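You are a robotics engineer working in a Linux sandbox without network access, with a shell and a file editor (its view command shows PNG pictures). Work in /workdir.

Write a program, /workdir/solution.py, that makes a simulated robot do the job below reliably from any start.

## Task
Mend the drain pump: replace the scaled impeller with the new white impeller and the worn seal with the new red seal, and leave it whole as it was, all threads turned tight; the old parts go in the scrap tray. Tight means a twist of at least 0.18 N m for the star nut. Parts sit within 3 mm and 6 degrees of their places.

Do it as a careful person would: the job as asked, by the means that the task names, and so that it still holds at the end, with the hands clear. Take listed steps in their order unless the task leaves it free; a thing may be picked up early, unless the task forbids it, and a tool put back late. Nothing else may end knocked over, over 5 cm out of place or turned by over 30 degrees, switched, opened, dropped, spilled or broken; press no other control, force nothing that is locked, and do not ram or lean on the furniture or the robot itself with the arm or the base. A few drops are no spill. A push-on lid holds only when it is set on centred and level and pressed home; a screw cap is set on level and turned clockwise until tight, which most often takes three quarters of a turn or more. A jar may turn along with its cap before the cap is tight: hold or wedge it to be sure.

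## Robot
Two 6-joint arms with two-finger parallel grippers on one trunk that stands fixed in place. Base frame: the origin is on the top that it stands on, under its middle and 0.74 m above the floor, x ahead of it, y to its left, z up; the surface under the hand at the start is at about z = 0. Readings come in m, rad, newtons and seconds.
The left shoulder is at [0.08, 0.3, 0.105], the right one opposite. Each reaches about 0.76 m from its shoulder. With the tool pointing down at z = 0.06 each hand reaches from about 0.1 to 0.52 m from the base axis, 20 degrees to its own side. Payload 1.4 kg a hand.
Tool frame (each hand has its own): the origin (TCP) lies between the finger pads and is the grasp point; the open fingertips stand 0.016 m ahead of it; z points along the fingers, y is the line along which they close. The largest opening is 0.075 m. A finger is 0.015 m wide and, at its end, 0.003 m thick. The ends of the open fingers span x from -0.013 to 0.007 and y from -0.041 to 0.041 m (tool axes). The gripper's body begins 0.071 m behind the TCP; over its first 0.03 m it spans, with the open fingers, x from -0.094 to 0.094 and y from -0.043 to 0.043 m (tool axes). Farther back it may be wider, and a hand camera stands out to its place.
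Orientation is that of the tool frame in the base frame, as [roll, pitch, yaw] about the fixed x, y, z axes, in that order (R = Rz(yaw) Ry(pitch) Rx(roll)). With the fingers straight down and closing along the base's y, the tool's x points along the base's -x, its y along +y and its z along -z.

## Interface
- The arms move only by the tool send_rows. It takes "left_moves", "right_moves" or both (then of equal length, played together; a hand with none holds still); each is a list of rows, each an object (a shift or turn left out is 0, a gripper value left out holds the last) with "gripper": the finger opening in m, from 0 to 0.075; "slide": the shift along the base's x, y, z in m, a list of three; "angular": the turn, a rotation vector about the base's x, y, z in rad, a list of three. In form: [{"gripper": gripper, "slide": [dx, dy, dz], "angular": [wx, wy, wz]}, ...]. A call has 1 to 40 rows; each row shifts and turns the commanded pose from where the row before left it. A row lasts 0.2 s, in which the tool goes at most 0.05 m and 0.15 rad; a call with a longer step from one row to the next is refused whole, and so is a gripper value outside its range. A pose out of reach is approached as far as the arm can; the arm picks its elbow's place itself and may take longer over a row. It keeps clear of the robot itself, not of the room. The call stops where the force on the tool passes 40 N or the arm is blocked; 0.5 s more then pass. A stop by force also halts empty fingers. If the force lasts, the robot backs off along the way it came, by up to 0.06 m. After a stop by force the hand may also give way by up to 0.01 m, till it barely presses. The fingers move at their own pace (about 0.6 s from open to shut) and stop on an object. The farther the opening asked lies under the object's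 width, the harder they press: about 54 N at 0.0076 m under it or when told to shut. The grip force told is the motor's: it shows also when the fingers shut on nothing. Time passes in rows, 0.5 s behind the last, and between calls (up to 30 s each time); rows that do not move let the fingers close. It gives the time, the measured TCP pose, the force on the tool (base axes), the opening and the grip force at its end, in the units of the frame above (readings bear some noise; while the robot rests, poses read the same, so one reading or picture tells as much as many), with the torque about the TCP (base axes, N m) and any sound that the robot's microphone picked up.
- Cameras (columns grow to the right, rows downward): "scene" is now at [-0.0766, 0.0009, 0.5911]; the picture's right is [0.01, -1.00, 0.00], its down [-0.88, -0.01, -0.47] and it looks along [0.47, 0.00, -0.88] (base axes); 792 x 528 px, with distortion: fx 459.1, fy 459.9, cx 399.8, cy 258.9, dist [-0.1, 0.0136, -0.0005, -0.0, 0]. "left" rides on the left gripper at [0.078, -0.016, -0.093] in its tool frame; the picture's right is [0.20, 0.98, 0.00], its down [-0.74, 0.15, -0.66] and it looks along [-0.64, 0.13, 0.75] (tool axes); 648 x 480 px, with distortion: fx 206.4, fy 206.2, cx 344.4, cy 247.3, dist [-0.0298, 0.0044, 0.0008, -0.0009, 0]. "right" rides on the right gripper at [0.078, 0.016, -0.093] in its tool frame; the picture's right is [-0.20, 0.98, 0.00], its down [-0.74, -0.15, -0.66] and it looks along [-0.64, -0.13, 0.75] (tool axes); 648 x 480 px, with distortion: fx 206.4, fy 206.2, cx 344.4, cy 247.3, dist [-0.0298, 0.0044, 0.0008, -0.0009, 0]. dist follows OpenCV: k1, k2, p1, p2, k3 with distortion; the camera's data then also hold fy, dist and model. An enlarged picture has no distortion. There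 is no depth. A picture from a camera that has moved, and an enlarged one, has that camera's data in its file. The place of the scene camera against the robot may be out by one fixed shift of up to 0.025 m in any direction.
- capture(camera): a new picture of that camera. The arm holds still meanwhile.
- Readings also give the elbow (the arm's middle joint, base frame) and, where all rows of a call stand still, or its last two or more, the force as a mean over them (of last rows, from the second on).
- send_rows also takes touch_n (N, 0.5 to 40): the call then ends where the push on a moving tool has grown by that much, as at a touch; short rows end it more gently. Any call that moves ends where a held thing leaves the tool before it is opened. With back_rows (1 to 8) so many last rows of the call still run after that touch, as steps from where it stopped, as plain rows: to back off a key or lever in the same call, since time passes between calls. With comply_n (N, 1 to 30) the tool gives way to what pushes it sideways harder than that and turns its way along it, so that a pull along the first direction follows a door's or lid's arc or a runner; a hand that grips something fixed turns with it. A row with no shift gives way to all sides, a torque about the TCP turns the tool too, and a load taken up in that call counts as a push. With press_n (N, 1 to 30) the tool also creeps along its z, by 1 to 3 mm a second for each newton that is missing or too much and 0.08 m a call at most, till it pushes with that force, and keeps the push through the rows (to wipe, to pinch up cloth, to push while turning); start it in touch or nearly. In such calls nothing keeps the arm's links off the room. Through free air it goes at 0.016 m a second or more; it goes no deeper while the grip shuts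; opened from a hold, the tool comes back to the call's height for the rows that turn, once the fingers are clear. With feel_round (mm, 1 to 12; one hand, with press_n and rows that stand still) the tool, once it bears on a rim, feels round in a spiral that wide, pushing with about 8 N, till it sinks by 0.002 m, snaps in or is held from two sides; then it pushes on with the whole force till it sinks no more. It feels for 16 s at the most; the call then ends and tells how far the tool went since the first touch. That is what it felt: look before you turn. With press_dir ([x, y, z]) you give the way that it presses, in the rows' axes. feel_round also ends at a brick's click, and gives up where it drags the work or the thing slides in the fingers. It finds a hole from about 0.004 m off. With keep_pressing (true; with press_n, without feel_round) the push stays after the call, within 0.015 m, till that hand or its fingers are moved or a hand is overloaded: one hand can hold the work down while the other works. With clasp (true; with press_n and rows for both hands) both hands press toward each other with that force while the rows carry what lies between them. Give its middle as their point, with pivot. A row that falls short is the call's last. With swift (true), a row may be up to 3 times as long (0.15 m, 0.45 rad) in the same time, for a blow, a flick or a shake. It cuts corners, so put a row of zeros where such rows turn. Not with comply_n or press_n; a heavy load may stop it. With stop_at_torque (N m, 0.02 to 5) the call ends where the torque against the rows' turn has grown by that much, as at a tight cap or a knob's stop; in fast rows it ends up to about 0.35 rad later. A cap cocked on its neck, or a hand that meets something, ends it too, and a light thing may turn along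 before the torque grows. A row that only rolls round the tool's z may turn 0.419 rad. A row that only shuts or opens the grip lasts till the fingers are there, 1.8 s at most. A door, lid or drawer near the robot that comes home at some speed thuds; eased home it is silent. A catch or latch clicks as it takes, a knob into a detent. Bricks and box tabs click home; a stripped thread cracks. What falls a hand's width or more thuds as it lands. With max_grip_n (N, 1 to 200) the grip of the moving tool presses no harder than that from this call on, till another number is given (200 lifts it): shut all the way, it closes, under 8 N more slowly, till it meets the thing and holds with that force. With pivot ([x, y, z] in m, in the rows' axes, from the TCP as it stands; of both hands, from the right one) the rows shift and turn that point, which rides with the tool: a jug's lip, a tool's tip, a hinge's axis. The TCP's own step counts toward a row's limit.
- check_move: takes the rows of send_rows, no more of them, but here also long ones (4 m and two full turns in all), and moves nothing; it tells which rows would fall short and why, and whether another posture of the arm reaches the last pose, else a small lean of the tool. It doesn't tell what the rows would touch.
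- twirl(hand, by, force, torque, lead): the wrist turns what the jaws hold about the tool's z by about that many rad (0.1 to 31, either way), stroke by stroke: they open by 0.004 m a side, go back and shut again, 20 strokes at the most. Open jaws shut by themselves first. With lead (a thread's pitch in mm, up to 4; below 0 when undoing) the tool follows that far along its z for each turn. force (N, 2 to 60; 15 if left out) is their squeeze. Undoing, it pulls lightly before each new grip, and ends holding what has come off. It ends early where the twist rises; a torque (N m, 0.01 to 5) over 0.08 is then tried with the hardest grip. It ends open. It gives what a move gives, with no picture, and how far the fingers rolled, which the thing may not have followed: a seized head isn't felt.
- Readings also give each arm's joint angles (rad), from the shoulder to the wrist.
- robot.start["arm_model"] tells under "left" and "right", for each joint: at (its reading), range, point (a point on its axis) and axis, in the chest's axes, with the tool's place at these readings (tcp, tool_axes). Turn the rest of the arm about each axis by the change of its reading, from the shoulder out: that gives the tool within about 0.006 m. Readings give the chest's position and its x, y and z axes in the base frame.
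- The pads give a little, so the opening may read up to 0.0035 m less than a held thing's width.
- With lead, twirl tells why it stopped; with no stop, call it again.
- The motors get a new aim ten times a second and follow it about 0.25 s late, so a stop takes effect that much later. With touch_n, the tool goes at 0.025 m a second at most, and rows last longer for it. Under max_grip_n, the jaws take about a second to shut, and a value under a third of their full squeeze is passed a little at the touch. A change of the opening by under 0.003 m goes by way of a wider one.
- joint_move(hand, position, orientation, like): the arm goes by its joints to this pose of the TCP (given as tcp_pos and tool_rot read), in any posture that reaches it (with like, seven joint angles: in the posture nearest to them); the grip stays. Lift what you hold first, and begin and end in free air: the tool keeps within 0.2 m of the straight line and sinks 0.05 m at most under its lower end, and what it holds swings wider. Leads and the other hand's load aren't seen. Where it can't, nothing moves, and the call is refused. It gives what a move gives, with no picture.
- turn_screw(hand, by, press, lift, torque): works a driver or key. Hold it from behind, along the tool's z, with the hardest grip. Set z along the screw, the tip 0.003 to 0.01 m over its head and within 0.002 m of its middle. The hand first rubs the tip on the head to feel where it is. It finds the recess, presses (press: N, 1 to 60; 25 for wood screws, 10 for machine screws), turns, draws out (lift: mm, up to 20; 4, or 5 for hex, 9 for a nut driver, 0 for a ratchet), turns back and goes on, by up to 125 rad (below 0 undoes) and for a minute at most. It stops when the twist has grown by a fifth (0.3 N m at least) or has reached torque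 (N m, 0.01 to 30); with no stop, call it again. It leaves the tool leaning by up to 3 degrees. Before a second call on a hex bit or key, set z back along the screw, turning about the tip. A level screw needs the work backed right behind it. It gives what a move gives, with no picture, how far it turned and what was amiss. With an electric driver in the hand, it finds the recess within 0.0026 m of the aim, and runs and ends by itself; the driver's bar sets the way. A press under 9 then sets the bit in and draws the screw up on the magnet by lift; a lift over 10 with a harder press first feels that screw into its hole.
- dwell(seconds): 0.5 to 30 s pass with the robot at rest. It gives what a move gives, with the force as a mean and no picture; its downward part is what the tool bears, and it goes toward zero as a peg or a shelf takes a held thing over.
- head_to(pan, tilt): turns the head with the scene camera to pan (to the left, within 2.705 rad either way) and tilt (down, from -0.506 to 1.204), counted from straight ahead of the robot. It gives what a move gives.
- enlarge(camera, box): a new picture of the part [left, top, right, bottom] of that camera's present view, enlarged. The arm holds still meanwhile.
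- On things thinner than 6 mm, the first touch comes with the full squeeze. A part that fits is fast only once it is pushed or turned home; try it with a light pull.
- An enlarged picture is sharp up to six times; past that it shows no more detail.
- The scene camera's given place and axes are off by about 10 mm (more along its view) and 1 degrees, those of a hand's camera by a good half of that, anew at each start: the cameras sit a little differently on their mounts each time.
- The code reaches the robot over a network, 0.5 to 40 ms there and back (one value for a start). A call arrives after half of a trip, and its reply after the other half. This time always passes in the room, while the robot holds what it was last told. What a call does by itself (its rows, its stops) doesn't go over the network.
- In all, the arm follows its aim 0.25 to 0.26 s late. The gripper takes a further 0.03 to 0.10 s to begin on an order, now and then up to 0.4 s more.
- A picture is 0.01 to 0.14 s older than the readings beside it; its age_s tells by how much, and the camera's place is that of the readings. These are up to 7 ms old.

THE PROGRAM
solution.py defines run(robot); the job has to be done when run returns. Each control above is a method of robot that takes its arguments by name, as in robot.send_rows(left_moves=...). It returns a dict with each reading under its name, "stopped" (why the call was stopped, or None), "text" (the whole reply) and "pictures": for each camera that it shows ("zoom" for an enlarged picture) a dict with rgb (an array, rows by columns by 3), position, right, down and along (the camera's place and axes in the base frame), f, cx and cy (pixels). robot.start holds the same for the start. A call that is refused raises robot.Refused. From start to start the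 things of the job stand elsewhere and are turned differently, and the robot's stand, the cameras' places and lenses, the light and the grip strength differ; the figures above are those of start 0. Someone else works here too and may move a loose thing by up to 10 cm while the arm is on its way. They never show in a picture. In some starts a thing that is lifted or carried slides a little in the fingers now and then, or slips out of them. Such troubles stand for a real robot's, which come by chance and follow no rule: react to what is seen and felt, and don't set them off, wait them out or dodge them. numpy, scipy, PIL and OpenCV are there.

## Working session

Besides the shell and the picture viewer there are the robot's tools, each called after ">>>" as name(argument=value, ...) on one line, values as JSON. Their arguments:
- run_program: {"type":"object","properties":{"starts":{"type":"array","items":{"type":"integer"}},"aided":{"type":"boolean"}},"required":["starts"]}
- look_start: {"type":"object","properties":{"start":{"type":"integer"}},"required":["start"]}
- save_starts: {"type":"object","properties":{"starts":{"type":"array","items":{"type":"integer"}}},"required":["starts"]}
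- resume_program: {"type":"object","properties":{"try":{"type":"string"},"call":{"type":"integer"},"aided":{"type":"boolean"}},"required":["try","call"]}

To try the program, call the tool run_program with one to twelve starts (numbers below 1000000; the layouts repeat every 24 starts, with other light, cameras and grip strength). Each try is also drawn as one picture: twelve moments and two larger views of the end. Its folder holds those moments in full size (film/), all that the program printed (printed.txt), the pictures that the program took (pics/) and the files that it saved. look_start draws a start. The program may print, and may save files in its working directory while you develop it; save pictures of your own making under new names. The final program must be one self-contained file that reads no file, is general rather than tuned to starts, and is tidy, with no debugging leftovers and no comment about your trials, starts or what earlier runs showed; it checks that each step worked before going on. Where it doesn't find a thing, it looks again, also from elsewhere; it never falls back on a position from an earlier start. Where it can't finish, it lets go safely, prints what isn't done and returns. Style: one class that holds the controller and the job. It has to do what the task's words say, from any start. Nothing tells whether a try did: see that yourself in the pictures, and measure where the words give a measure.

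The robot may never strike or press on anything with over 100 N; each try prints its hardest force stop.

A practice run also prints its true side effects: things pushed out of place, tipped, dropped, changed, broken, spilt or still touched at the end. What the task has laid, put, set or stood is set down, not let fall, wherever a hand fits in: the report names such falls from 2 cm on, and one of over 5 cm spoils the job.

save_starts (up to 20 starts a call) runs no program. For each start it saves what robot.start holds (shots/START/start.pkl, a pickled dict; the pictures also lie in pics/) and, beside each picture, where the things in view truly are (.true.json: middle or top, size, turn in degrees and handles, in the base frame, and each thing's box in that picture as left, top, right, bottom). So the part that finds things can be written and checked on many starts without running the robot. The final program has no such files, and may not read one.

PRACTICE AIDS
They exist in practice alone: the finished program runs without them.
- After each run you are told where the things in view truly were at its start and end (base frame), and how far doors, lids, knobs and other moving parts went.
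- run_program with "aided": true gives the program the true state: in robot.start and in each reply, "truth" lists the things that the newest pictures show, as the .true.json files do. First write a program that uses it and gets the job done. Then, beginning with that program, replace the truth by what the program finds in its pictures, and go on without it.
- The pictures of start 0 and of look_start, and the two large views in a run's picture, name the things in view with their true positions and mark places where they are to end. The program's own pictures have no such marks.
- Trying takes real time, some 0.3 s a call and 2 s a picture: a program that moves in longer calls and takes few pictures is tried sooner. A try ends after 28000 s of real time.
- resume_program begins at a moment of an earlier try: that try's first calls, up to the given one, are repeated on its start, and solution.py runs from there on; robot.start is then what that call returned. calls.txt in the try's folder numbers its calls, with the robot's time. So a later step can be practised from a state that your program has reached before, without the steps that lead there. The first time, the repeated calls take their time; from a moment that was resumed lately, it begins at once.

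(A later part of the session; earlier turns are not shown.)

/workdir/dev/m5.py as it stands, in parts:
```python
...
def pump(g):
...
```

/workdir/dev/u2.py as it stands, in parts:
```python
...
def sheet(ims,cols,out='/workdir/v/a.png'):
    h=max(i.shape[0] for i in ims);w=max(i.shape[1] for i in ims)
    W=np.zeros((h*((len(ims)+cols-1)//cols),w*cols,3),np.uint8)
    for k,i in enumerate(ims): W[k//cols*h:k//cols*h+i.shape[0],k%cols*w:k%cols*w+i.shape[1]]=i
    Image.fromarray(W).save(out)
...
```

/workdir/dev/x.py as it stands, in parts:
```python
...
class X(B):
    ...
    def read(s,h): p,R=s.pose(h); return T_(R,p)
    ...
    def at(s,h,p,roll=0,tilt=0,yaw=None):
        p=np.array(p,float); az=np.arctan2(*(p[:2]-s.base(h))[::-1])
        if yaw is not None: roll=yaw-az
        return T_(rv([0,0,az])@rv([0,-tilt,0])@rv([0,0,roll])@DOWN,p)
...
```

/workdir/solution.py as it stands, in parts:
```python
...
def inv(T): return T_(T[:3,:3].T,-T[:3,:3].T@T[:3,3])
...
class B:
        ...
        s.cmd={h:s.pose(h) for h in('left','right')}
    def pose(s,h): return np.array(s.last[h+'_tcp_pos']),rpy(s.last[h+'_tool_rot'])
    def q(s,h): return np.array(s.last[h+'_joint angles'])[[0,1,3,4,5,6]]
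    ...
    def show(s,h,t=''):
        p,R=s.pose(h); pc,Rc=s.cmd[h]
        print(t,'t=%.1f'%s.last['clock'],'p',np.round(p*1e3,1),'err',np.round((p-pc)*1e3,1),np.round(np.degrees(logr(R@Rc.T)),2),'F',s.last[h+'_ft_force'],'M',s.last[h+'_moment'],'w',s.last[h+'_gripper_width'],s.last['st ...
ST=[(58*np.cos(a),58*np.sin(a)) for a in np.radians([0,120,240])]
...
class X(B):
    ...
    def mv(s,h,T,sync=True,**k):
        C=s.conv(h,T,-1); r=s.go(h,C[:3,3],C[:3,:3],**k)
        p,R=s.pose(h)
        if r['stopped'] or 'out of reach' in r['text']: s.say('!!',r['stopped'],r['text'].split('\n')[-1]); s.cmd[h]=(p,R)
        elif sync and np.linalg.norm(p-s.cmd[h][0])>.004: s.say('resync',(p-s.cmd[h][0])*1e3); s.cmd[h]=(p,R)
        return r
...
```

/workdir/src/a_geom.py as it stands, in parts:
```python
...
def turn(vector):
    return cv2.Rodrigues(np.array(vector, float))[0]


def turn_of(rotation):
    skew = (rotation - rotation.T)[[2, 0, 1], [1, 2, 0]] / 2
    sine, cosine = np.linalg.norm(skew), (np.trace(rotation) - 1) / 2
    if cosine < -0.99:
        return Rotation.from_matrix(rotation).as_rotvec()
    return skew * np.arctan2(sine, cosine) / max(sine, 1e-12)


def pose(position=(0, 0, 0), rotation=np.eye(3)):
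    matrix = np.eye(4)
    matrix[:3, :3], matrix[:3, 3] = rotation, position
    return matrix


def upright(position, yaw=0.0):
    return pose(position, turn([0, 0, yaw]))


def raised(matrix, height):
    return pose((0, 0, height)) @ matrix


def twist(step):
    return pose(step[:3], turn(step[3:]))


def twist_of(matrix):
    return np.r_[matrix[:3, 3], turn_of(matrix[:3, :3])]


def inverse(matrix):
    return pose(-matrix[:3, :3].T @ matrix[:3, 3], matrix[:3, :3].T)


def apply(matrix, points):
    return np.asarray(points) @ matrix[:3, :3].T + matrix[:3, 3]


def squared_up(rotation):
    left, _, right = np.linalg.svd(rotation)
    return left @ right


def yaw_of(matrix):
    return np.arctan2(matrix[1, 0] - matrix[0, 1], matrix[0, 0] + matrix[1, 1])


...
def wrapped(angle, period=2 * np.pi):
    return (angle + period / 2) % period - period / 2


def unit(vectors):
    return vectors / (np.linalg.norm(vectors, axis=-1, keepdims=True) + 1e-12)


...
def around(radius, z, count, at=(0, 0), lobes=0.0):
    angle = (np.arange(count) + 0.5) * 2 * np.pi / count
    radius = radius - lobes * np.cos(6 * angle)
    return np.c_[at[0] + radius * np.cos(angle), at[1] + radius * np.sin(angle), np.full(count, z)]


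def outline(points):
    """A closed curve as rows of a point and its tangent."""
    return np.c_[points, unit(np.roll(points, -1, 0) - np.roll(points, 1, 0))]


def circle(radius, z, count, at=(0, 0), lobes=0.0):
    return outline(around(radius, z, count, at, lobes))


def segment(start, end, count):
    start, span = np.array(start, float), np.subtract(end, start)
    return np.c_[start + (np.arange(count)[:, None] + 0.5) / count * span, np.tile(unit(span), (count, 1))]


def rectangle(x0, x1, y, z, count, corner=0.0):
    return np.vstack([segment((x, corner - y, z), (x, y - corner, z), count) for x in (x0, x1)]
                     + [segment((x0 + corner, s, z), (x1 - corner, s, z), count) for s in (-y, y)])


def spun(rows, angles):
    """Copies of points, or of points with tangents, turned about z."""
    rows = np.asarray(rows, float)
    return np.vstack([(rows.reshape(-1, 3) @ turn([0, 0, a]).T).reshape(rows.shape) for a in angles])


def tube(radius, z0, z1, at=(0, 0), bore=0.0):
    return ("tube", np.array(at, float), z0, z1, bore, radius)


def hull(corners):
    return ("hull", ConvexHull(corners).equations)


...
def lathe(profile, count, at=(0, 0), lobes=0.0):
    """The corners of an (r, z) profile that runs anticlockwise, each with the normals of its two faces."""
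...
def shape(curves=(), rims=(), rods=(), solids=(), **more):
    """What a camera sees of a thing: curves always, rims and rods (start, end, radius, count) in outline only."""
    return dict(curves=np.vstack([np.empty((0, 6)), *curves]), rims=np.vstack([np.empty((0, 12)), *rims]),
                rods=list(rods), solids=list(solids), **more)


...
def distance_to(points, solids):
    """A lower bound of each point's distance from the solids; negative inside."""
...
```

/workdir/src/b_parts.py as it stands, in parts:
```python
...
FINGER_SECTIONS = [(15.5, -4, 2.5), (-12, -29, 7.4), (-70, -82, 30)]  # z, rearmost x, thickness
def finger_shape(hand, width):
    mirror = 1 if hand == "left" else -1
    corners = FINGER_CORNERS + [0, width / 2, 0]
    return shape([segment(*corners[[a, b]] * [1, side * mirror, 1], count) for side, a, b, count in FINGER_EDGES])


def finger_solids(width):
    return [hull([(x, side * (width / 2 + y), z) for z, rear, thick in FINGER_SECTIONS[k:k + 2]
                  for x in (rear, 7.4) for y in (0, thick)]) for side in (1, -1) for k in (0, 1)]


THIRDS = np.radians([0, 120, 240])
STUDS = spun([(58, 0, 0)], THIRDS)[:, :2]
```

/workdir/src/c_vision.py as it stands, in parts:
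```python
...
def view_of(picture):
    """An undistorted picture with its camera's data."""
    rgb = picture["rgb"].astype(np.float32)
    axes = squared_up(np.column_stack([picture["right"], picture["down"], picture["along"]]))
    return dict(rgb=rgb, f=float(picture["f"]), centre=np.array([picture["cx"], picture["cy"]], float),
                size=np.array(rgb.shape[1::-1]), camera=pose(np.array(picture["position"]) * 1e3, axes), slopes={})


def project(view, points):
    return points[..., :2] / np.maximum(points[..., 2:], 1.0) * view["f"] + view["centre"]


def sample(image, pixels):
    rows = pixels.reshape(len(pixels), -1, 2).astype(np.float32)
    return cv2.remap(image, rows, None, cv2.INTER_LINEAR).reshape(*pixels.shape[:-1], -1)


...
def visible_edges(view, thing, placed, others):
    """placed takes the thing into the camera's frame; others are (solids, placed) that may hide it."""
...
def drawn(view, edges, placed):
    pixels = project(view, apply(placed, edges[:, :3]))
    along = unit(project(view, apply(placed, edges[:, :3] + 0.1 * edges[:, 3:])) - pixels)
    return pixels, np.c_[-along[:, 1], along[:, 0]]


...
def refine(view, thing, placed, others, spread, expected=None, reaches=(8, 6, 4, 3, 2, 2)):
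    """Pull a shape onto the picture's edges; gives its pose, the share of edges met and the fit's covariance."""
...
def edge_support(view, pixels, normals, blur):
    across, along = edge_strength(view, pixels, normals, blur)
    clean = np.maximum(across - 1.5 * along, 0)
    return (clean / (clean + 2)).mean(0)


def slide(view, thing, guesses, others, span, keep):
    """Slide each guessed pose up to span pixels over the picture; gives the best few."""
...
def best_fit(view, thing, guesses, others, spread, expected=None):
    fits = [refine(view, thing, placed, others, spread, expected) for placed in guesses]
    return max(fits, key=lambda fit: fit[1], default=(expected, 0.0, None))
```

View /workdir/v/a.png

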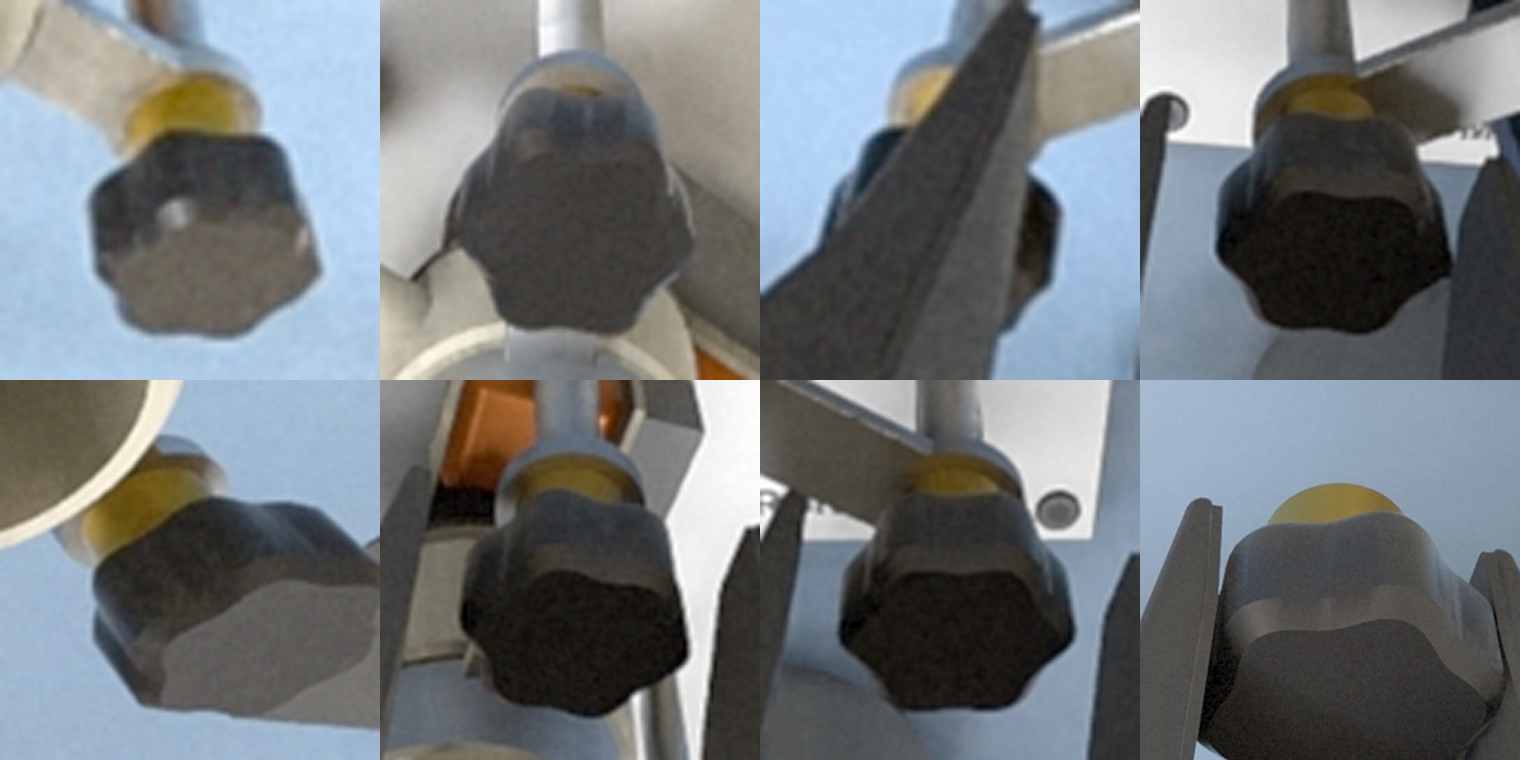

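```bash
cd /workdir/src; cat >> b_parts.py <<'E'


def gripper_points(width):
    """Points all over the fingers, the gripper's body and its camera, in the tool's frame."""
    z = np.linspace(15.5, -70, 15)
    rear, thick = (np.interp(-z, [-s[0] for s in FINGER_SECTIONS], [s[k] for s in FINGER_SECTIONS]) for k in (1, 2))
    fingers = [np.c_[rear + (7.4 - rear) * a, side * (width / 2 + thick * b), z]
               for side in (1, -1) for a in np.linspace(0, 1, 5) for b in (0, 0.5 + a / 2)]
    body = [(x, y, -71) for x in np.linspace(-94, 94, 15) for y in np.linspace(-1, 1, 9) * (66 if x < 10 else 36)]
    return np.vstack(fingers + [body, np.add(body, (0, 0, -30))])


def on_x(points, height):
    """Points made round the z axis, laid round a level axis along x instead."""
    return points[:, [2, 0, 1]] + (0, 0, height)


def patch(xs, ys, z):
    return np.array([(x, y, z) for x in xs for y in ys], float)


SEAL_SECTION = [(24.7, 0), (27.3, 0), (28.45, 1.15), (28.45, 4.5), (27.3, 5.65), (24.7, 5.65), (23.4, 4.35), (23.4, 1.3)]
ARM_OF_RING = np.vstack([segment((26, y, 3.85), (49, y, 3.85), 10) for y in (-6.95, 6.95)]
                        + [circle(3.75, 3.85, 12, (58, 0)), circle(10.05, 3.85, 28, (58, 0))[np.r_[:10, 18:28]]])

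# colour: what marks show and gaps do not. period: the turn that leaves it looking the same, 0 if any does.
# grip: height of the TCP above its foot. entry: how far above its seat it first meets the pump.
PUMP = shape(
    curves=[rectangle(-89.6, 79.8, 84.65, 11.9, 30), circle(20.3, 67.5, 30)]
    + [circle(5.05, 13.2, 16, (x, y)) for x in (-81, 71) for y in (-76, 76)]
    + [circle(r, z, count, at) for at in STUDS for r, z, count in ((8, 88.5, 20), (2, 103.5, 8))],
    rods=[((*at, 14), (*at, 80), 4.85, 14) for at in STUDS],
    solids=[tube(25.5, 12, 56), tube(23.2, 56, 67, bore=20.3), box((-52, -16, 12), (-44, 16, 82)),
            box((-20, -28, 12), (52, 28, 46)), box((-89.6, -84.6, 0), (79.8, 84.6, 11.9))]
    + [tube(r, z0, z1, at) for at in STUDS for r, z0, z1 in ((4.85, 12, 86), (8, 85.5, 88.5), (3, 88, 103.5))],
    colour="pale", period=2 * np.pi, marks=rectangle(-82, 72, 77, 12, 6, 10)[:, :3],
    gaps=rectangle(-100, 90, 95, 12, 6)[:, :3])
NUT = shape(
    rims=[lathe([(0, 12), (11.6, 12), (13, 13.7), (13, 23.65), (11.15, 26), (0, 26)], 60, lobes=0.92),
          lathe([(0, 0), (7.5, 0), (7.5, 12)], 24)],
    solids=[tube(7.5, 0, 12), tube(12, 13, 24), tube(10.3, 24, 26)],
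    colour="dark", period=np.pi / 3, marks=np.vstack([around(9, 22, 10), around(4, 22, 4)]), gaps=around(21, 16, 14),
    grip=21, width=25.2, opening=40, entry=11.5, body=around(14, 26, 12))
RING = shape(
    curves=[circle(24.55, 18, 48), circle(18.75, 18, 48), spun(ARM_OF_RING, THIRDS)],
    solids=[tube(24.5, 0, 17.9, bore=18.8)] + [box((22, -7, 0), (50, 7, 3.8), a) for a in THIRDS]
    + [tube(10, 0, 3.8, at, 3.8) for at in STUDS],
    colour="pale", period=2 * np.pi / 3,
    marks=np.vstack([around(21.6, 18, 12), spun(patch((40, 46, 51, 65), (-3, 3), 4), THIRDS)]),
    gaps=spun(np.vstack([patch((44, 58), (-18, 18), 4), patch((-42, -58), (-10, 10), 4)]), THIRDS),
    grip=23, width=49.5, opening=64, entry=34,
    body=np.vstack([around(25, 18, 12), spun(patch((38, 52, 67), (-9, 9), 4), THIRDS)]))
HOUSING = shape(
    curves=[circle(13.9, 61, 48), circle(18.1, 59.2, 48), circle(28.6, 25.5, 60), circle(28.6, 0, 60),
            outline(on_x(around(8.7, -65.7, 24), 12.2))],
    rods=[((0, 0, 29), (0, 0, 58), 18.1, 8), ((0, 0, 2), (0, 0, 24), 28.6, 6), ((-31, 0, 12.2), (-55, 0, 12.2), 9, 12)],
    solids=[tube(18, 25, 59), tube(28.4, 0, 25.3), hull(on_x(np.vstack([around(9, x, 12) for x in (-65, 0)]), 12.2))],
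    colour="cream", period=2 * np.pi,
    marks=np.vstack([around(23, 27, 12), patch((-38, -46, -54, -60), (-4, 4), 16)]),
    gaps=np.vstack([around(44, 22, 12)[np.r_[:5, 7:12]], patch((-50, -60), (-19, 19), 12)]),
    grip=55, width=35.5, opening=52, entry=19, body=np.vstack([around(29, 27, 14), patch((-44, -66), (-10, 10), 22)]))
SEAL = shape(
    rims=[lathe(SEAL_SECTION + SEAL_SECTION[:2], 60)], solids=[tube(27.3, 1.3, 4.3, bore=24.7)],
    colour="red", period=0, marks=around(26, 4, 20), gaps=np.vstack([around(16, 4, 8), around(36, 4, 12)]),
    grip=11.5, width=56, opening=68, entry=11.5, body=around(29, 5, 14))
IMPELLER = shape(
    rims=[lathe([(0, 34), (19.05, 34), (19.05, 37), (0, 37)], 48), lathe([(0, 0), (8, 0), (10, 2), (10, 34)], 24),
          lathe([(6, 37), (6, 53), (5, 54), (0, 54)], 20)],
    rods=[((0, 0, 3), (0, 0, 32), 10, 10)],
    solids=[tube(9.8, 2, 34), tube(18.9, 34, 37), tube(5.8, 37, 53)],
    colour="white", period=0, marks=np.vstack([around(15, 39, 12), around(7, 42, 6)]), gaps=around(27, 39, 16),
    grip=62, width=11.5, opening=26, entry=31, body=around(19, 46, 10))
TRAY = shape(
    curves=[rectangle(-85, 85, 60, 30, 20, 12)], solids=[box((-85, -60, 0), (85, 60, 4))]
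    + [box((-85, 56, 0), (85, 60, 29.5), a) for a in (0, np.pi)] + [box((81, -60, 0), (85, 60, 29.5), a) for a in (0, np.pi)],
    colour="yellow", period=np.pi, marks=rectangle(-78, 78, 53, 28, 7)[:, :3], gaps=rectangle(-94, 94, 69, 24, 7)[:, :3])

# Ranges of blueness, greenness and brightness, as logarithms and relative to the table top.
COLOURS = dict(
    table=((-0.17, 0.15), (-0.07, 0.07), (-0.7, 0.4)), pale=((-0.8, -0.2), (-0.1, 0.1), (-0.45, 1)),
    white=((-0.62, -0.22), (-0.08, 0.08), (-0.1, 1)), cream=((-0.9, -0.42), (-0.05, 0.14), (-0.4, 1)),
    dark=((-0.7, -0.1), (-0.1, 0.1), (-3, -0.4)), red=((-4, -0.85), (-2, -0.2), (-1, 1)),
    yellow=((-4, -1.0), (0.2, 2), (-1, 1)))


E
cat >> c_vision.py <<'E'
def tints(rgb):
    red, green, blue = np.log(cv2.GaussianBlur(rgb.astype(np.float32), (0, 0), 0.8) + 3).transpose(2, 0, 1)
    return np.dstack([blue - red, green - (red + blue) / 2, (red + green + blue) / 3])


def table_tint(rgb):
    """The tint of the blue table top, which fills much of a picture; other colours are judged against it."""
    pixels = tints(rgb).reshape(-1, 3)
    bluish = pixels[(pixels[:, 0] > 0.1) & (np.abs(pixels[:, 1]) < 0.1) & (pixels[:, 2] > 4)]
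    return np.median(bluish[np.abs(bluish[:, 0] - np.percentile(bluish[:, 0], 85)) < 0.08], axis=0)


def colour_map(view, colour):
    """How well each pixel matches a colour, from 0 to 1."""
    tint, (low, high) = tints(view["rgb"]) - view["table"], np.array(COLOURS[colour], np.float32).T
    return (np.minimum(tint - low, high - tint) / (0.1, 0.04, 0.16) + 0.5).clip(0, 1).min(-1).astype(np.float32)


def colour_at(view, matches, points):
    return sample(matches, project(view, apply(inverse(view["camera"]), points)))[..., 0]


def colour_spots(view, thing, level, xs, ys, keep):
    """The upright poses on a grid at which the picture's colours agree best with a thing."""
    matches = colour_map(view, thing["colour"])
    grid = patch(xs, ys, level)
    middles = np.r_[thing["marks"].mean(0)[2]] * (0, 0, 1)
    near = cv2.dilate(matches, np.ones((3, 3)), iterations=2)
    likely = np.flatnonzero(colour_at(view, near, grid[:, None] + spun(thing["marks"][::3], [0, 1])).mean(1) > 0.2) \
        if len(grid) < 32000 else None
    return grid, likely


E
python3 - <<'E'
s=open('/workdir/src/c_vision.py').read()
s=s[:s.index('def colour_spots')]+'''def colour_spots(view, thing, level, middle, half, keep):
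    """The upright poses within half of middle at which the picture's colours agree best with a thing."""
    matches, step = colour_map(view, thing["colour"]), 2.0
    size = np.abs(thing["gaps"][:, :2]).max() * 1.5 // step + 1
    xs, ys = (middle[k] + step * np.arange(-size - half[k] // step, size + half[k] // step + 1) for k in (0, 1))
    flat = np.stack(np.meshgrid(xs, ys, [level + np.median(thing["marks"][:, 2])], indexing="ij"), -1)[:, :, 0]
    above = cv2.GaussianBlur(colour_at(view, matches, flat), (0, 0), 0.8)
    yaws = np.arange(0, thing["period"], 0.1) if thing["period"] > 2 else np.zeros(1)
    scores = []
    for yaw in yaws:
        kernel = np.zeros((int(2 * size + 1),) * 2, np.float32)
        for points, weight in ((thing["marks"], 1), (thing["gaps"], -1)):
            np.add.at(kernel, tuple(np.rint(spun(points, [yaw])[:, :2] / step + size).astype(int).T), weight / len(points))
        scores.append(cv2.matchTemplate(above, kernel, cv2.TM_CCORR))
    scores, spots = np.array(scores), []
    for _ in range(keep):
        k, i, j = np.unravel_index(scores.argmax(), scores.shape)
        spots.append((scores[k, i, j], upright((xs[i + int(size)], ys[j + int(size)], level), yaws[k])))
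        alike = np.abs(wrapped(yaws - yaws[k], max(thing["period"], 1))) < 0.6
        scores[alike, max(0, i - 7):i + 8, max(0, j - 7):j + 8] = -1
    return spots


'''
open('/workdir/src/c_vision.py','w').write(s)
E
cd /workdir; cat > /tmp/f1.py <<'E'
exec(open('/workdir/dev/u2.py').read())
def undist(p):
    K=np.array([[p['f'],0,p['cx']],[0,p['fy'],p['cy']],[0,0,1]]); K2=K.copy(); K2[1,1]=p['f']
    return {**p,'rgb':cv2.undistort(p['rgb'],K,np.array(p['dist']),None,K2)}
HOUS=[(HOUSING['solids'],pose((0,0,61))),(RING['solids'],pose((0,0,88)))]+[(NUT['solids'],pose((*s,92))) for s in STUDS]
if __name__=='__main__':
  ims=[]
  for s in range(24):
    st=pickle.load(open('shots/%d/start.pkl'%s,'rb')); T={t['name']:t for f in glob.glob('shots/%d/pics/*.true.json'%s) for t in json.load(open(f))['things']}
    v=view_of(undist(st['pictures']['scene'])); v['table']=table_tint(v['rgb']); t0=time.time()
    sp=colour_spots(v,PUMP,0,(200,0),(250,600),6); fits=[]
    for sc,P in sp:
        M=inverse(v['camera'])@P; oth=lambda M:[(a,M@b) for a,b in HOUS]
        G=[M@twist([0,0,z,0,0,0]) for z in(-30,0,30)]
        for M in slide(v,PUMP,G,oth(M),8,1): fits.append((*refine(v,PUMP,M,oth(M),(30,30,20,.02,.02,.2))[:2],sc))
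    M,q,sc=max(fits,key=lambda f:f[1]); P=v['camera']@M; y=T['pump housing']['centre'][1]*1e3
    o='%2d %.1fs sc%.2f q%.2f/%.2f err %s'%(s,time.time()-t0,sc,q,sorted(f[1] for f in fits)[-2],np.round(twist_of(inverse(pose((185,y,0)))@P)*[1,1,1,57,57,57],1))
    v['camera']=pose((185,y,0))@inverse(M)
    for n,th,z in(('white impeller',IMPELLER,0),('red seal',SEAL,18),('scrap tray',TRAY,0)):
        sp=colour_spots(v,th,z,(200,0),(260,700),2); c=np.array(T[n]['centre'][:2])*1e3
        o+=' | '+' '.join('%.2f:%d'%(a,np.linalg.norm(b[:2,3]-c)) for a,b in sp)
    print(o)
    if s in(4,16,18,21): ims+=[(v['rgb']*.4+150*np.dstack([colour_map(v,c) for c in('white','yellow','table')])).astype(np.uint8)]
  sheet(ims,2)
E
python3 /tmp/f1.py
```

```text
 0 0.5s sc0.99 q0.90/0.76 err [-14.2 -38.1 -14.9   0.1  -0.1  -0.9] | 0.69:2 0.65:963 | 0.90:1 0.17:47 | 0.99:6 0.53:18
 1 0.5s sc0.91 q0.90/0.87 err [-9.1 -6.8  9.3 -0.9 -0.5 -0.4] | 0.98:3 0.69:133 | 0.03:628 0.03:668 | 0.98:5 0.62:12
 2 0.5s sc0.94 q0.82/0.71 err [-16.6 -12.1  10.9   0.2   0.5  -0.4] | 0.99:1 0.64:259 | 0.92:0 0.17:48 | 0.43:3 0.43:89
 3 0.5s sc0.91 q0.79/0.72 err [-6.7 -5.5  2.8  0.7 -0.3  0.7] | 0.91:2 0.69:188 | 0.91:1 0.17:49 | 0.98:3 0.58:13
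 4 0.5s sc0.94 q0.96/0.71 err [-12.3   7.6   4.3  -0.4  -1.1  -0.5] | 0.74:533 0.64:538 | 0.84:3 0.17:47 | 0.99:3 0.52:15
 5 0.5s sc0.64 q0.90/0.88 err [-20.7  16.9 -10.3   0.5   0.6   0.3] | 0.98:3 0.60:262 | 0.93:2 0.17:48 | 0.63:7 0.63:38
 6 0.5s sc0.90 q0.85/0.68 err [-17.6   6.4  22.1   0.5  -0.5   1.5] | 1.00:1 0.68:88 | 0.28:3 0.14:47 | 0.95:3 0.61:18
 7 0.4s sc0.94 q0.85/0.78 err [14.9  1.6  2.  -0.4 -0.6  0.1] | 1.00:0 0.65:286 | 0.95:0 0.17:351 | 0.56:6 0.50:38
 8 0.4s sc0.95 q0.88/0.83 err [-13.6  -8.5   0.5  -0.1  -0.2  -0.8] | 0.87:4 0.70:307 | 0.66:4 0.17:48 | 0.99:2 0.54:14
 9 0.5s sc0.91 q0.90/0.81 err [-15.   -3.8   2.9   0.4   0.6   0.3] | 0.74:645 0.74:2 | 0.89:1 0.17:49 | 0.68:3 0.55:24
10 0.4s sc0.89 q0.90/0.69 err [-22.7 -15.1  25.9  -0.5  -0.3   0.5] | 1.00:1 0.59:172 | 0.86:2 0.17:50 | 0.66:5 0.52:31
11 0.5s sc0.95 q0.84/0.77 err [-7.7  5.1 -5.3 -1.  -0.2 -1.2] | 1.00:1 0.70:298 | 0.86:0 0.15:50 | 0.99:3 0.56:18
12 0.5s sc0.91 q0.87/0.76 err [  2.5  -3.4 -23.2   0.1  -0.1   0.7] | 0.93:5 0.73:839 | 0.92:1 0.17:48 | 0.52:1 0.37:19
13 0.5s sc0.99 q0.82/0.81 err [14.8 17.8 -8.3  0.9 -0.6 -0.2] | 1.00:2 0.73:403 | 0.81:1 0.16:47 | 0.89:4 0.58:21
14 0.5s sc0.94 q0.79/0.71 err [-5.4 -4.  11.4 -0.7 -0.1 -0.4] | 1.00:3 0.66:673 | 0.86:5 0.17:51 | 0.41:2 0.38:37
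15 0.4s sc0.93 q0.92/0.90 err [-20.6   6.   -2.3  -0.2   0.2  -0. ] | 1.00:1 0.69:556 | 0.62:6 0.16:50 | 0.96:4 0.59:12
16 0.4s sc0.98 q0.88/0.77 err [ -2.4   7.4 -18.5   0.9  -0.2   0.2] | 1.00:2 0.61:218 | 0.94:1 0.17:48 | 0.73:7 0.57:28
17 0.4s sc0.98 q0.88/0.79 err [  2.1   2.7 -24.1  -0.4  -0.4   0.3] | 1.00:2 0.60:785 | 0.89:1 0.16:47 | 0.98:6 0.58:12
18 0.4s sc0.95 q0.80/0.74 err [-14.1  11.3   2.7  -0.1  -0.   -0.4] | 0.99:2 0.72:209 | 0.95:1 0.18:49 | 0.50:3 0.46:31
19 0.5s sc0.91 q0.77/0.73 err [-12.8 -16.6  14.5  -0.3   0.8  -0.7] | 1.00:4 0.68:267 | 0.91:1 0.16:48 | 0.64:8 0.46:37
20 0.5s sc0.95 q0.84/0.73 err [-12.1   4.   24.4  -0.2  -0.4  -0.2] | 0.76:497 0.64:69 | 0.89:3 0.17:212 | 0.48:3 0.44:33
21 0.5s sc0.64 q0.79/0.78 err [-22.8  -1.   10.7  -0.4   0.4  -0. ] | 1.00:2 0.75:474 | 0.90:1 0.16:48 | 0.68:6 0.52:25
22 0.4s sc0.95 q0.77/0.73 err [ 4.9 -2.3  2.4 -0.4 -0.9  0.2] | 1.00:1 0.71:565 | 0.86:1 0.17:49 | 0.97:5 0.55:17
23 0.5s sc0.93 q0.94/0.94 err [ -3.3  -4.8 -12.4   0.2   0.2   0.4] | 0.98:5 0.68:244 | 0.56:3 0.16:47 | 0.99:1 0.57:17
```

View /workdir/v/a.png

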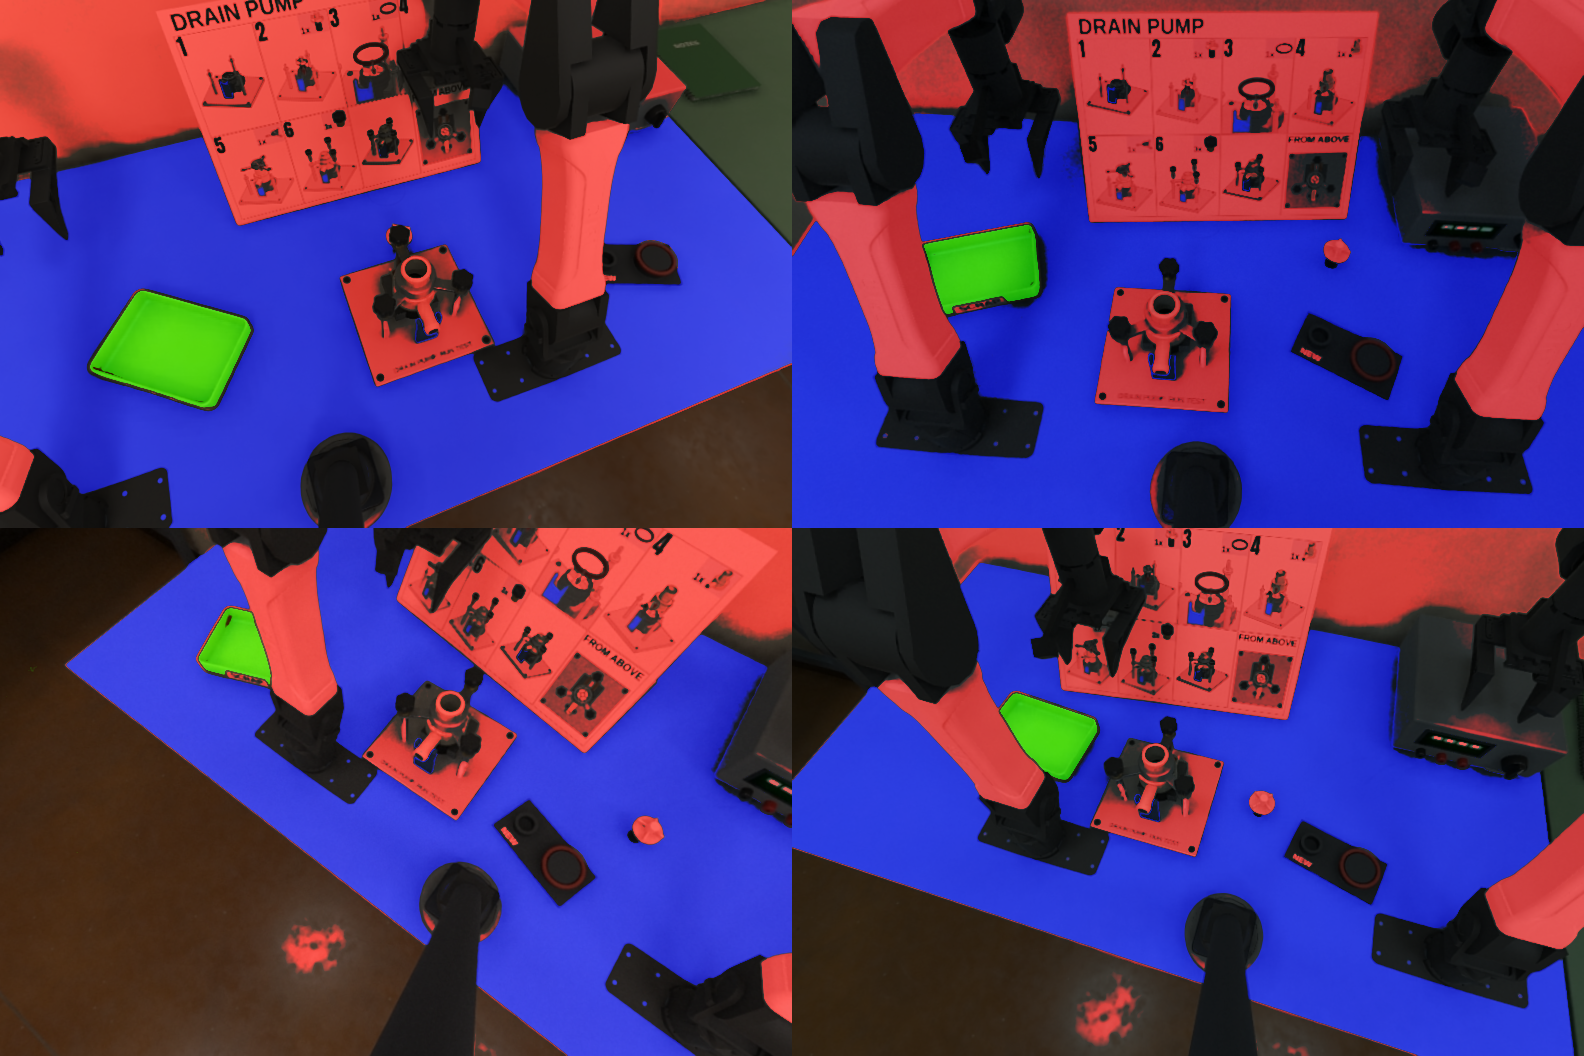

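```bash
cd /workdir; cat > /tmp/f2.py <<'E'
__name__='x'; exec(open('/tmp/f1.py').read())
obs=[]; acc=[]
for s in range(24):
    st=pickle.load(open('shots/%d/start.pkl'%s,'rb')); T={t['name']:t for f in glob.glob('shots/%d/pics/*.true.json'%s) for t in json.load(open(f))['things']}
    v=view_of(undist(st['pictures']['scene'])); v['table']=table_tint(v['rgb']); y=T['pump housing']['centre'][1]*1e3
    oth=lambda M:[(a,M@b) for a,b in HOUS]; fits=[]
    for sc,P in colour_spots(v,PUMP,0,(200,0),(250,600),6):
        if abs(yaw_of(P))>.3: continue
        M=inverse(v['camera'])@P
        for M in slide(v,PUMP,[M@twist([0,0,z,0,0,0]) for z in(-30,0,30)],oth(M),8,1): fits.append(refine(v,PUMP,M,oth(M),(30,30,20,.02,.02,.2))[:2])
    M=max(fits,key=lambda f:f[1])[0]@pose((-185,-y,0)); obs.append(dict(s=s,M=M,y=y)); v['camera']=inverse(M)
    G=np.stack(np.meshgrid(np.arange(150,-80,-.5),np.arange(420,-420,-.5),[3.],indexing='ij'),-1)[:,:,0]
    acc.append(sample(v['rgb'],project(v,apply(M,G))))
pickle.dump(obs,open('/tmp/sc.pkl','wb'))
im=(255*(np.median(acc,0)/200).clip(0,1)**.7).astype(np.uint8).copy()
for y in range(400,-401,-50): cv2.putText(im,'|%d'%y,(int((420-y)*2),20),0,.45,(255,255,0))
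for x in range(100,-51,-25): cv2.putText(im,'_%d'%x,(560,int((150-x)*2)),0,.45,(255,255,0))
sheet([im],1)
E
python3 /tmp/f2.py
```

```text
(no output)
```

View /workdir/v/a.png

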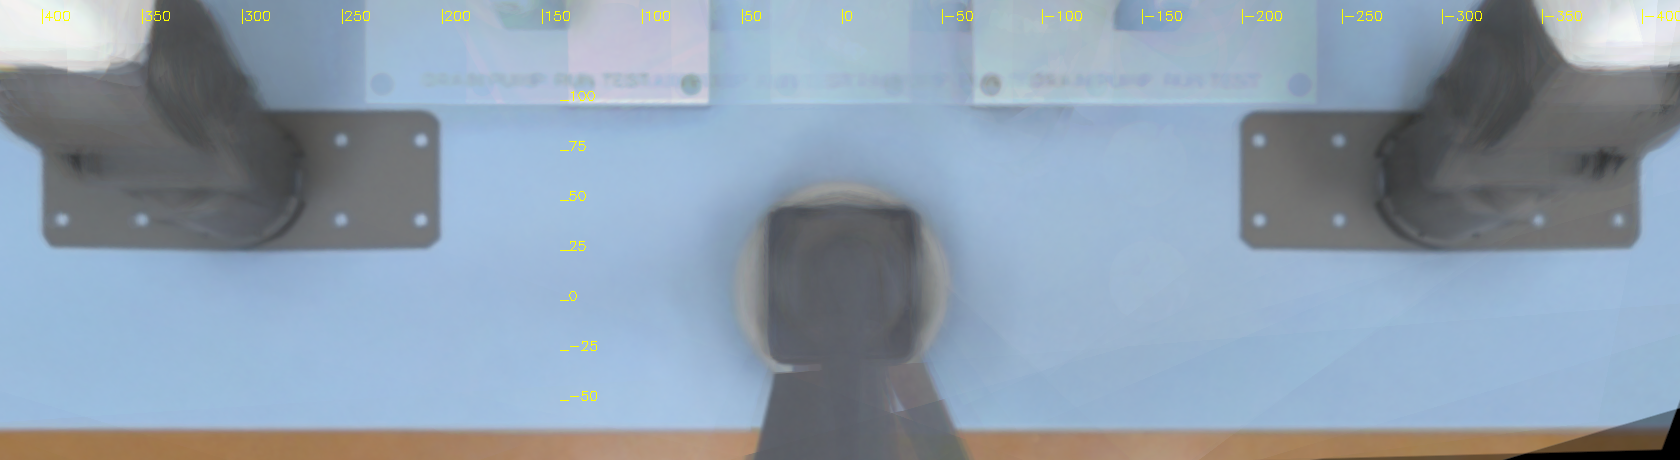

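```bash
cd /workdir/src; python3 - <<'E'
s=open('b_parts.py').read()
s=s.replace('''
# Ranges of blueness''','''STAND = shape(
    curves=[rows for s in (1, -1) for rows in (
        segment((33, 200 * s, 2), (87, 200 * s, 2), 16), segment((26, 340 * s, 2), (26, 390 * s, 2), 8),
        *[segment((x, 208 * s, 2), (x, 260 * s, 2), 12) for x in (26, 94)],
        *[circle(3.1, 2, 6, (x, y * s)) for x in (40, 80) for y in (210, 250)])])
STAND_SOLIDS = [tube(55, 0, 60), tube(48, 0, 600), tube(52, 0, 140, (60, 300)), tube(52, 0, 140, (60, -300))]

# Each part's shape and its seat on the pump.
NUTS = ["first nut", "second nut", "third nut"]
PARTS = {name: (NUT, pose((*at, 92))) for name, at in zip(NUTS, STUDS)} | {
    "clamp ring": (RING, pose((0, 0, 88.1))), "housing": (HOUSING, pose((0, 0, 61))),
    "worn seal": (SEAL, pose((0, 0, 56.3))), "red seal": (SEAL, pose((0, 0, 56.3))),
    "scaled impeller": (IMPELLER, pose((0, 0, 26))), "white impeller": (IMPELLER, pose((0, 0, 26))),
    "scrap tray": (TRAY, None)}
SPARE_BLOCK_HEIGHT = 17.6

# Ranges of blueness''')
open('b_parts.py','w').write(s)
E
cat > d_arm.py <<'E'
# ---------------------------------------------------------------- arm kinematics

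JOINTS = [0, 1, 3, 4, 5, 6]
DOWN = np.diag([-1.0, 1.0, -1.0])
PINCH = 11.0


def arm_from(start, hand):
    model, chest = start["arm_model"][hand], np.array(start["chest position"])
    return dict(at=np.array(model["at"])[JOINTS], range=np.array(model["range"])[JOINTS],
                points=(np.array(model["point"])[JOINTS] + chest) * 1e3, axes=unit(np.array(model["axis"])[JOINTS]),
                tool=pose((np.array(model["tcp"]) + chest) * 1e3, squared_up(np.array(model["tool_axes"]).T)))


def forward(arm, joints):
    """The tool's pose, with a point on each joint's axis and its direction."""
    rotation, shift, points, axes = np.eye(3), np.zeros(3), [], []
    for point, axis, angle in zip(arm["points"], arm["axes"], joints - arm["at"]):
        points.append(rotation @ point + shift)
        axes.append(rotation @ axis)
        rotation = rotation @ turn(axis * angle)
        shift = points[-1] - rotation @ point
    return pose(shift, rotation) @ arm["tool"], np.array(points), np.array(axes)


def bearing(arm, position):
    x, y = position[:2] - arm["points"][0, :2]
    return np.arctan2(y, x)


def wrist_of(arm, tool):
    """The tool's lean (a level rotation vector) and roll, seen from the arm's own plane."""
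    rotation = turn([0, 0, -bearing(arm, tool[:3, 3])]) @ tool[:3, :3] @ DOWN
    roll = yaw_of(rotation)
    return np.r_[turn_of(rotation @ turn([0, 0, -roll]))[:2], roll]


def tool_at(arm, position, wrist):
    return pose(position, turn([0, 0, bearing(arm, position)]) @ turn([*wrist[:2], 0]) @ turn([0, 0, wrist[2]]) @ DOWN)


def joints_for(arm, tool):
    """Joint angles for a pose, limits aside, and the least room left to any limit."""
    joints = np.array([-bearing(arm, tool[:3, 3]), 0.1, 1.7, 1.3, np.pi / 2, wrist_of(arm, tool)[2]])
    weights = np.array([1, 1, 1, 200, 200, 200])
    for _ in range(25):
        reached, points, axes = forward(arm, joints)
        miss = np.r_[tool[:3, 3] - reached[:3, 3], turn_of(tool[:3, :3] @ reached[:3, :3].T)] * weights
        if np.abs(miss).max() < 1e-2:
            return joints, np.minimum(joints - arm["range"][:, 0], arm["range"][:, 1] - joints).min()
        jacobian = np.c_[np.cross(axes, reached[:3, 3] - points), axes] * weights
        step = np.linalg.solve(jacobian @ jacobian.T + 10 * np.eye(6), jacobian @ miss)
        joints = joints + step / max(1, np.abs(step).max() / 0.5)
    return joints, -1.0


def between(first, last, length, angle=0.13):
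    """Poses from first (left out) to last, no farther apart than length and angle."""
    shift, spin = last[:3, 3] - first[:3, 3], turn_of(last[:3, :3] @ first[:3, :3].T)
    count = int(max(np.linalg.norm(shift) / length, np.linalg.norm(spin) / angle)) + 1
    return [pose(first[:3, 3] + shift * t, turn(spin * t) @ first[:3, :3]) for t in np.arange(1, count + 1) / count]


def grip_pose(part, where, yaw, tilt):
    """The tool on a part that stands at where, tilted about the line between the pads."""
    rotation = turn([0, 0, yaw]) @ turn([0, -tilt, 0]) @ DOWN
    return pose(where[:3, 3] + (0, 0, part["grip"] - PINCH), rotation) @ pose((0, 0, -PINCH))


def nearest_turn(part, goal, now):
    """The goal, turned as near to the part's present yaw as its symmetry allows."""
    gap = yaw_of(now) - yaw_of(goal)
    return goal @ upright((0, 0, 0), gap - (wrapped(gap, part["period"]) if part["period"] > 2 else 0))


E
cat > e_job.py <<'E'
# ---------------------------------------------------------------- the job

HANDS = ("left", "right")
TRAVEL_HEIGHT = 185.0
GRIP_FORCE = 25
STROKE = 2.0  # the wrist rolls this far to either side
PITCH = 1.0
CELL = 4.0
MAP_X, MAP_Y = np.arange(-100, 620, CELL), np.arange(-820, 820, CELL)


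class PumpRepair:
    """Both arms' controller and the job. LookupError asks for another try at a step, RuntimeError ends the job."""

    def __init__(self, robot):
        self.robot = robot
        self.reading = dict(robot.start)
        self.lenses = {name: {k: v for k, v in picture.items() if k != "rgb"} | {"size": picture["rgb"].shape[1::-1]}
                       for name, picture in robot.start["pictures"].items()}
        self.arms = {hand: arm_from(robot.start, hand) for hand in HANDS}
        self.command = {hand: self.reckoned(hand) for hand in HANDS}
        # What each arm's own reckoning is off by: six joint angles, then a shift.
        self.error = {hand: np.zeros(9) for hand in HANDS}
        self.doubt = {hand: np.diag([0.03] * 6 + [3.0] * 3) ** 2 for hand in HANDS}
        self.eye = {}
        self.table = {}
        self.scene_fix = np.eye(4)
        self.pump = None
        self.where = {}
        self.fitted = NUTS + ["clamp ring", "housing", "worn seal", "scaled impeller"]
        self.free = np.zeros((len(MAP_X), len(MAP_Y)), bool)
        self.tall = None
        self.hand = self.main = None
        self.held = self.grasp = None

    # ------------------------------------------------------------ moving

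    def reckoned(self, hand):
        rotation = Rotation.from_euler("xyz", self.reading[hand + "_tool_rot"]).as_matrix()
        return pose(np.array(self.reading[hand + "_tcp_pos"]) * 1e3, rotation)

    def to_true(self, hand, reckoned):
        arm, error = self.arms[hand], self.error[hand]
        return pose(error[6:]) @ forward(arm, joints_for(arm, reckoned)[0] + error[:6])[0]

    def to_reckoned(self, hand, tool):
        arm, error = self.arms[hand], self.error[hand]
        return forward(arm, joints_for(arm, pose(-error[6:]) @ tool)[0] - error[:6])[0]

    def tool(self):
        return self.to_true(self.hand, self.reckoned(self.hand))

    def aim(self):
        return self.to_true(self.hand, self.command[self.hand])

    def width(self):
        return self.reading[self.hand + "_gripper_width"] * 1e3

    def room(self, hand, tool):
        arm, error = self.arms[hand], self.error[hand]
        joints, room = joints_for(arm, pose(-error[6:]) @ tool)
        joints = joints - error[:6]
        return room if room <= -1 else np.minimum(joints - arm["range"][:, 0], arm["range"][:, 1] - joints).min()

    def rows(self, hand, steps):
        """Rows for steps that are poses, or finger openings."""
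        rows, last = [], self.command[hand]
        for step in steps:
            if np.isscalar(step):
                rows.append({"gripper": step / 1e3})
            else:
                step = self.to_reckoned(hand, step)
                rows.append({"slide": ((step[:3, 3] - last[:3, 3]) / 1e3).tolist(),
                             "angular": turn_of(step[:3, :3] @ last[:3, :3].T).tolist()})
                last = step
        return rows, last

    def play(self, steps, **options):
        """Run the steps; gives the reason if the robot stopped short."""
        hand = self.hand
        for first in range(0, len(steps), 40):
            rows, last = self.rows(hand, steps[first:first + 40])
            reply = self.robot.send_rows(**{hand + "_moves": rows}, **options)
            self.reading.update(reply)
            short = reply["stopped"] or ("out of reach" in reply["text"] or "would meet" in reply["text"]) and "out of reach"
            self.command[hand] = self.reckoned(hand) if short else last
            if short:
                self.note("short", short, reply["text"].split("\n")[-1])  #D
            if self.held and self.width() < PARTS[self.held][0]["width"] - 5:
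                raise LookupError(f"the {self.held} slipped out of the fingers")
            if short:
                return short
        return None

    def move(self, goal, length=8.0):
        stopped = self.play(between(self.aim(), goal, length) + [goal])
        if stopped:
            raise LookupError(f"the {self.hand} arm was stopped: {stopped}")

    def squeeze(self, name):
        """Close the fingers on a part and make sure that it is between them."""
        self.play([0], max_grip_n=GRIP_FORCE)
        if abs(self.width() - PARTS[name][0]["width"]) > 3:
            raise LookupError(f"the fingers missed the {name}")

    def release(self, opening):
        self.held = None
        self.play([opening])

    def eased(self, hand, tool):
        """The pose, leaning outward as far as the wrist needs to get there."""
        arm = self.arms[hand]
        for _ in range(4):
            excess = joints_for(arm, tool)[0][3] - self.error[hand][3] - arm["range"][3, 1] + 0.05
            if excess < 0.005:
                break
            tool = tool_at(arm, tool[:3, 3], wrist_of(arm, tool) - (0, 0.6 * excess + 0.005, 0))
        return tool

    def route(self, hand, start, goal):
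        """Straight up, across above everything and round the mast and the arm's foot, then straight down."""
        arm = self.arms[hand]
        tops = [raised(end, max(0, TRAVEL_HEIGHT - end[2, 3])) for end in (start, goal)]
        first, last = (np.r_[top[:3, 3], wrist_of(arm, top)] for top in tops)
        across = []
        for t in np.linspace(0, 1, int(max(np.abs(last - first) / (25, 25, 25, 0.2, 0.2, 0.2))) + 2):
            point = first + t * (last - first)
            for centre, keep in ((np.zeros(2), 150), (arm["points"][0, :2], 210)):
                keep = min(keep, *(np.linalg.norm(end[:2] - centre) + 300 * u for end, u in ((first, t), (last, 1 - t))))
                point[:2] = centre + unit(point[:2] - centre) * max(keep, np.linalg.norm(point[:2] - centre))
            across.append(tool_at(arm, point[:3], point[3:]))
        corners = between(start, tops[0], 22)[:-1] + across + across[-1:] + between(tops[1], goal, 22)
        corners = [start] + [self.eased(hand, corner) for corner in corners]
        return [step for pair in zip(corners, corners[1:]) for step in between(*pair, 38)]

    def travel(self, goal, opening=None):
        steps = self.route(self.hand, self.aim(), goal)
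        if opening is not None:
            steps.insert(int(np.argmax([step[2, 3] > TRAVEL_HEIGHT - 1 for step in steps])) + 1, opening)
        stopped = self.play(steps + steps[-1:] * 2)
        if stopped:
            raise LookupError(f"the {self.hand} arm was stopped: {stopped}")
        self.take_up_slack()

    def take_up_slack(self):
        """In free air, a hand that rests far from its command shows that the command was cut short."""
        gap = twist_of(inverse(self.command[self.hand]) @ self.reckoned(self.hand))
        if np.linalg.norm(gap[:3]) > 8 or np.linalg.norm(gap[3:]) > 0.06:
            self.note("slack", gap)  #D
            self.command[self.hand] = self.reckoned(self.hand)

    def allowed(self, hand, stops):
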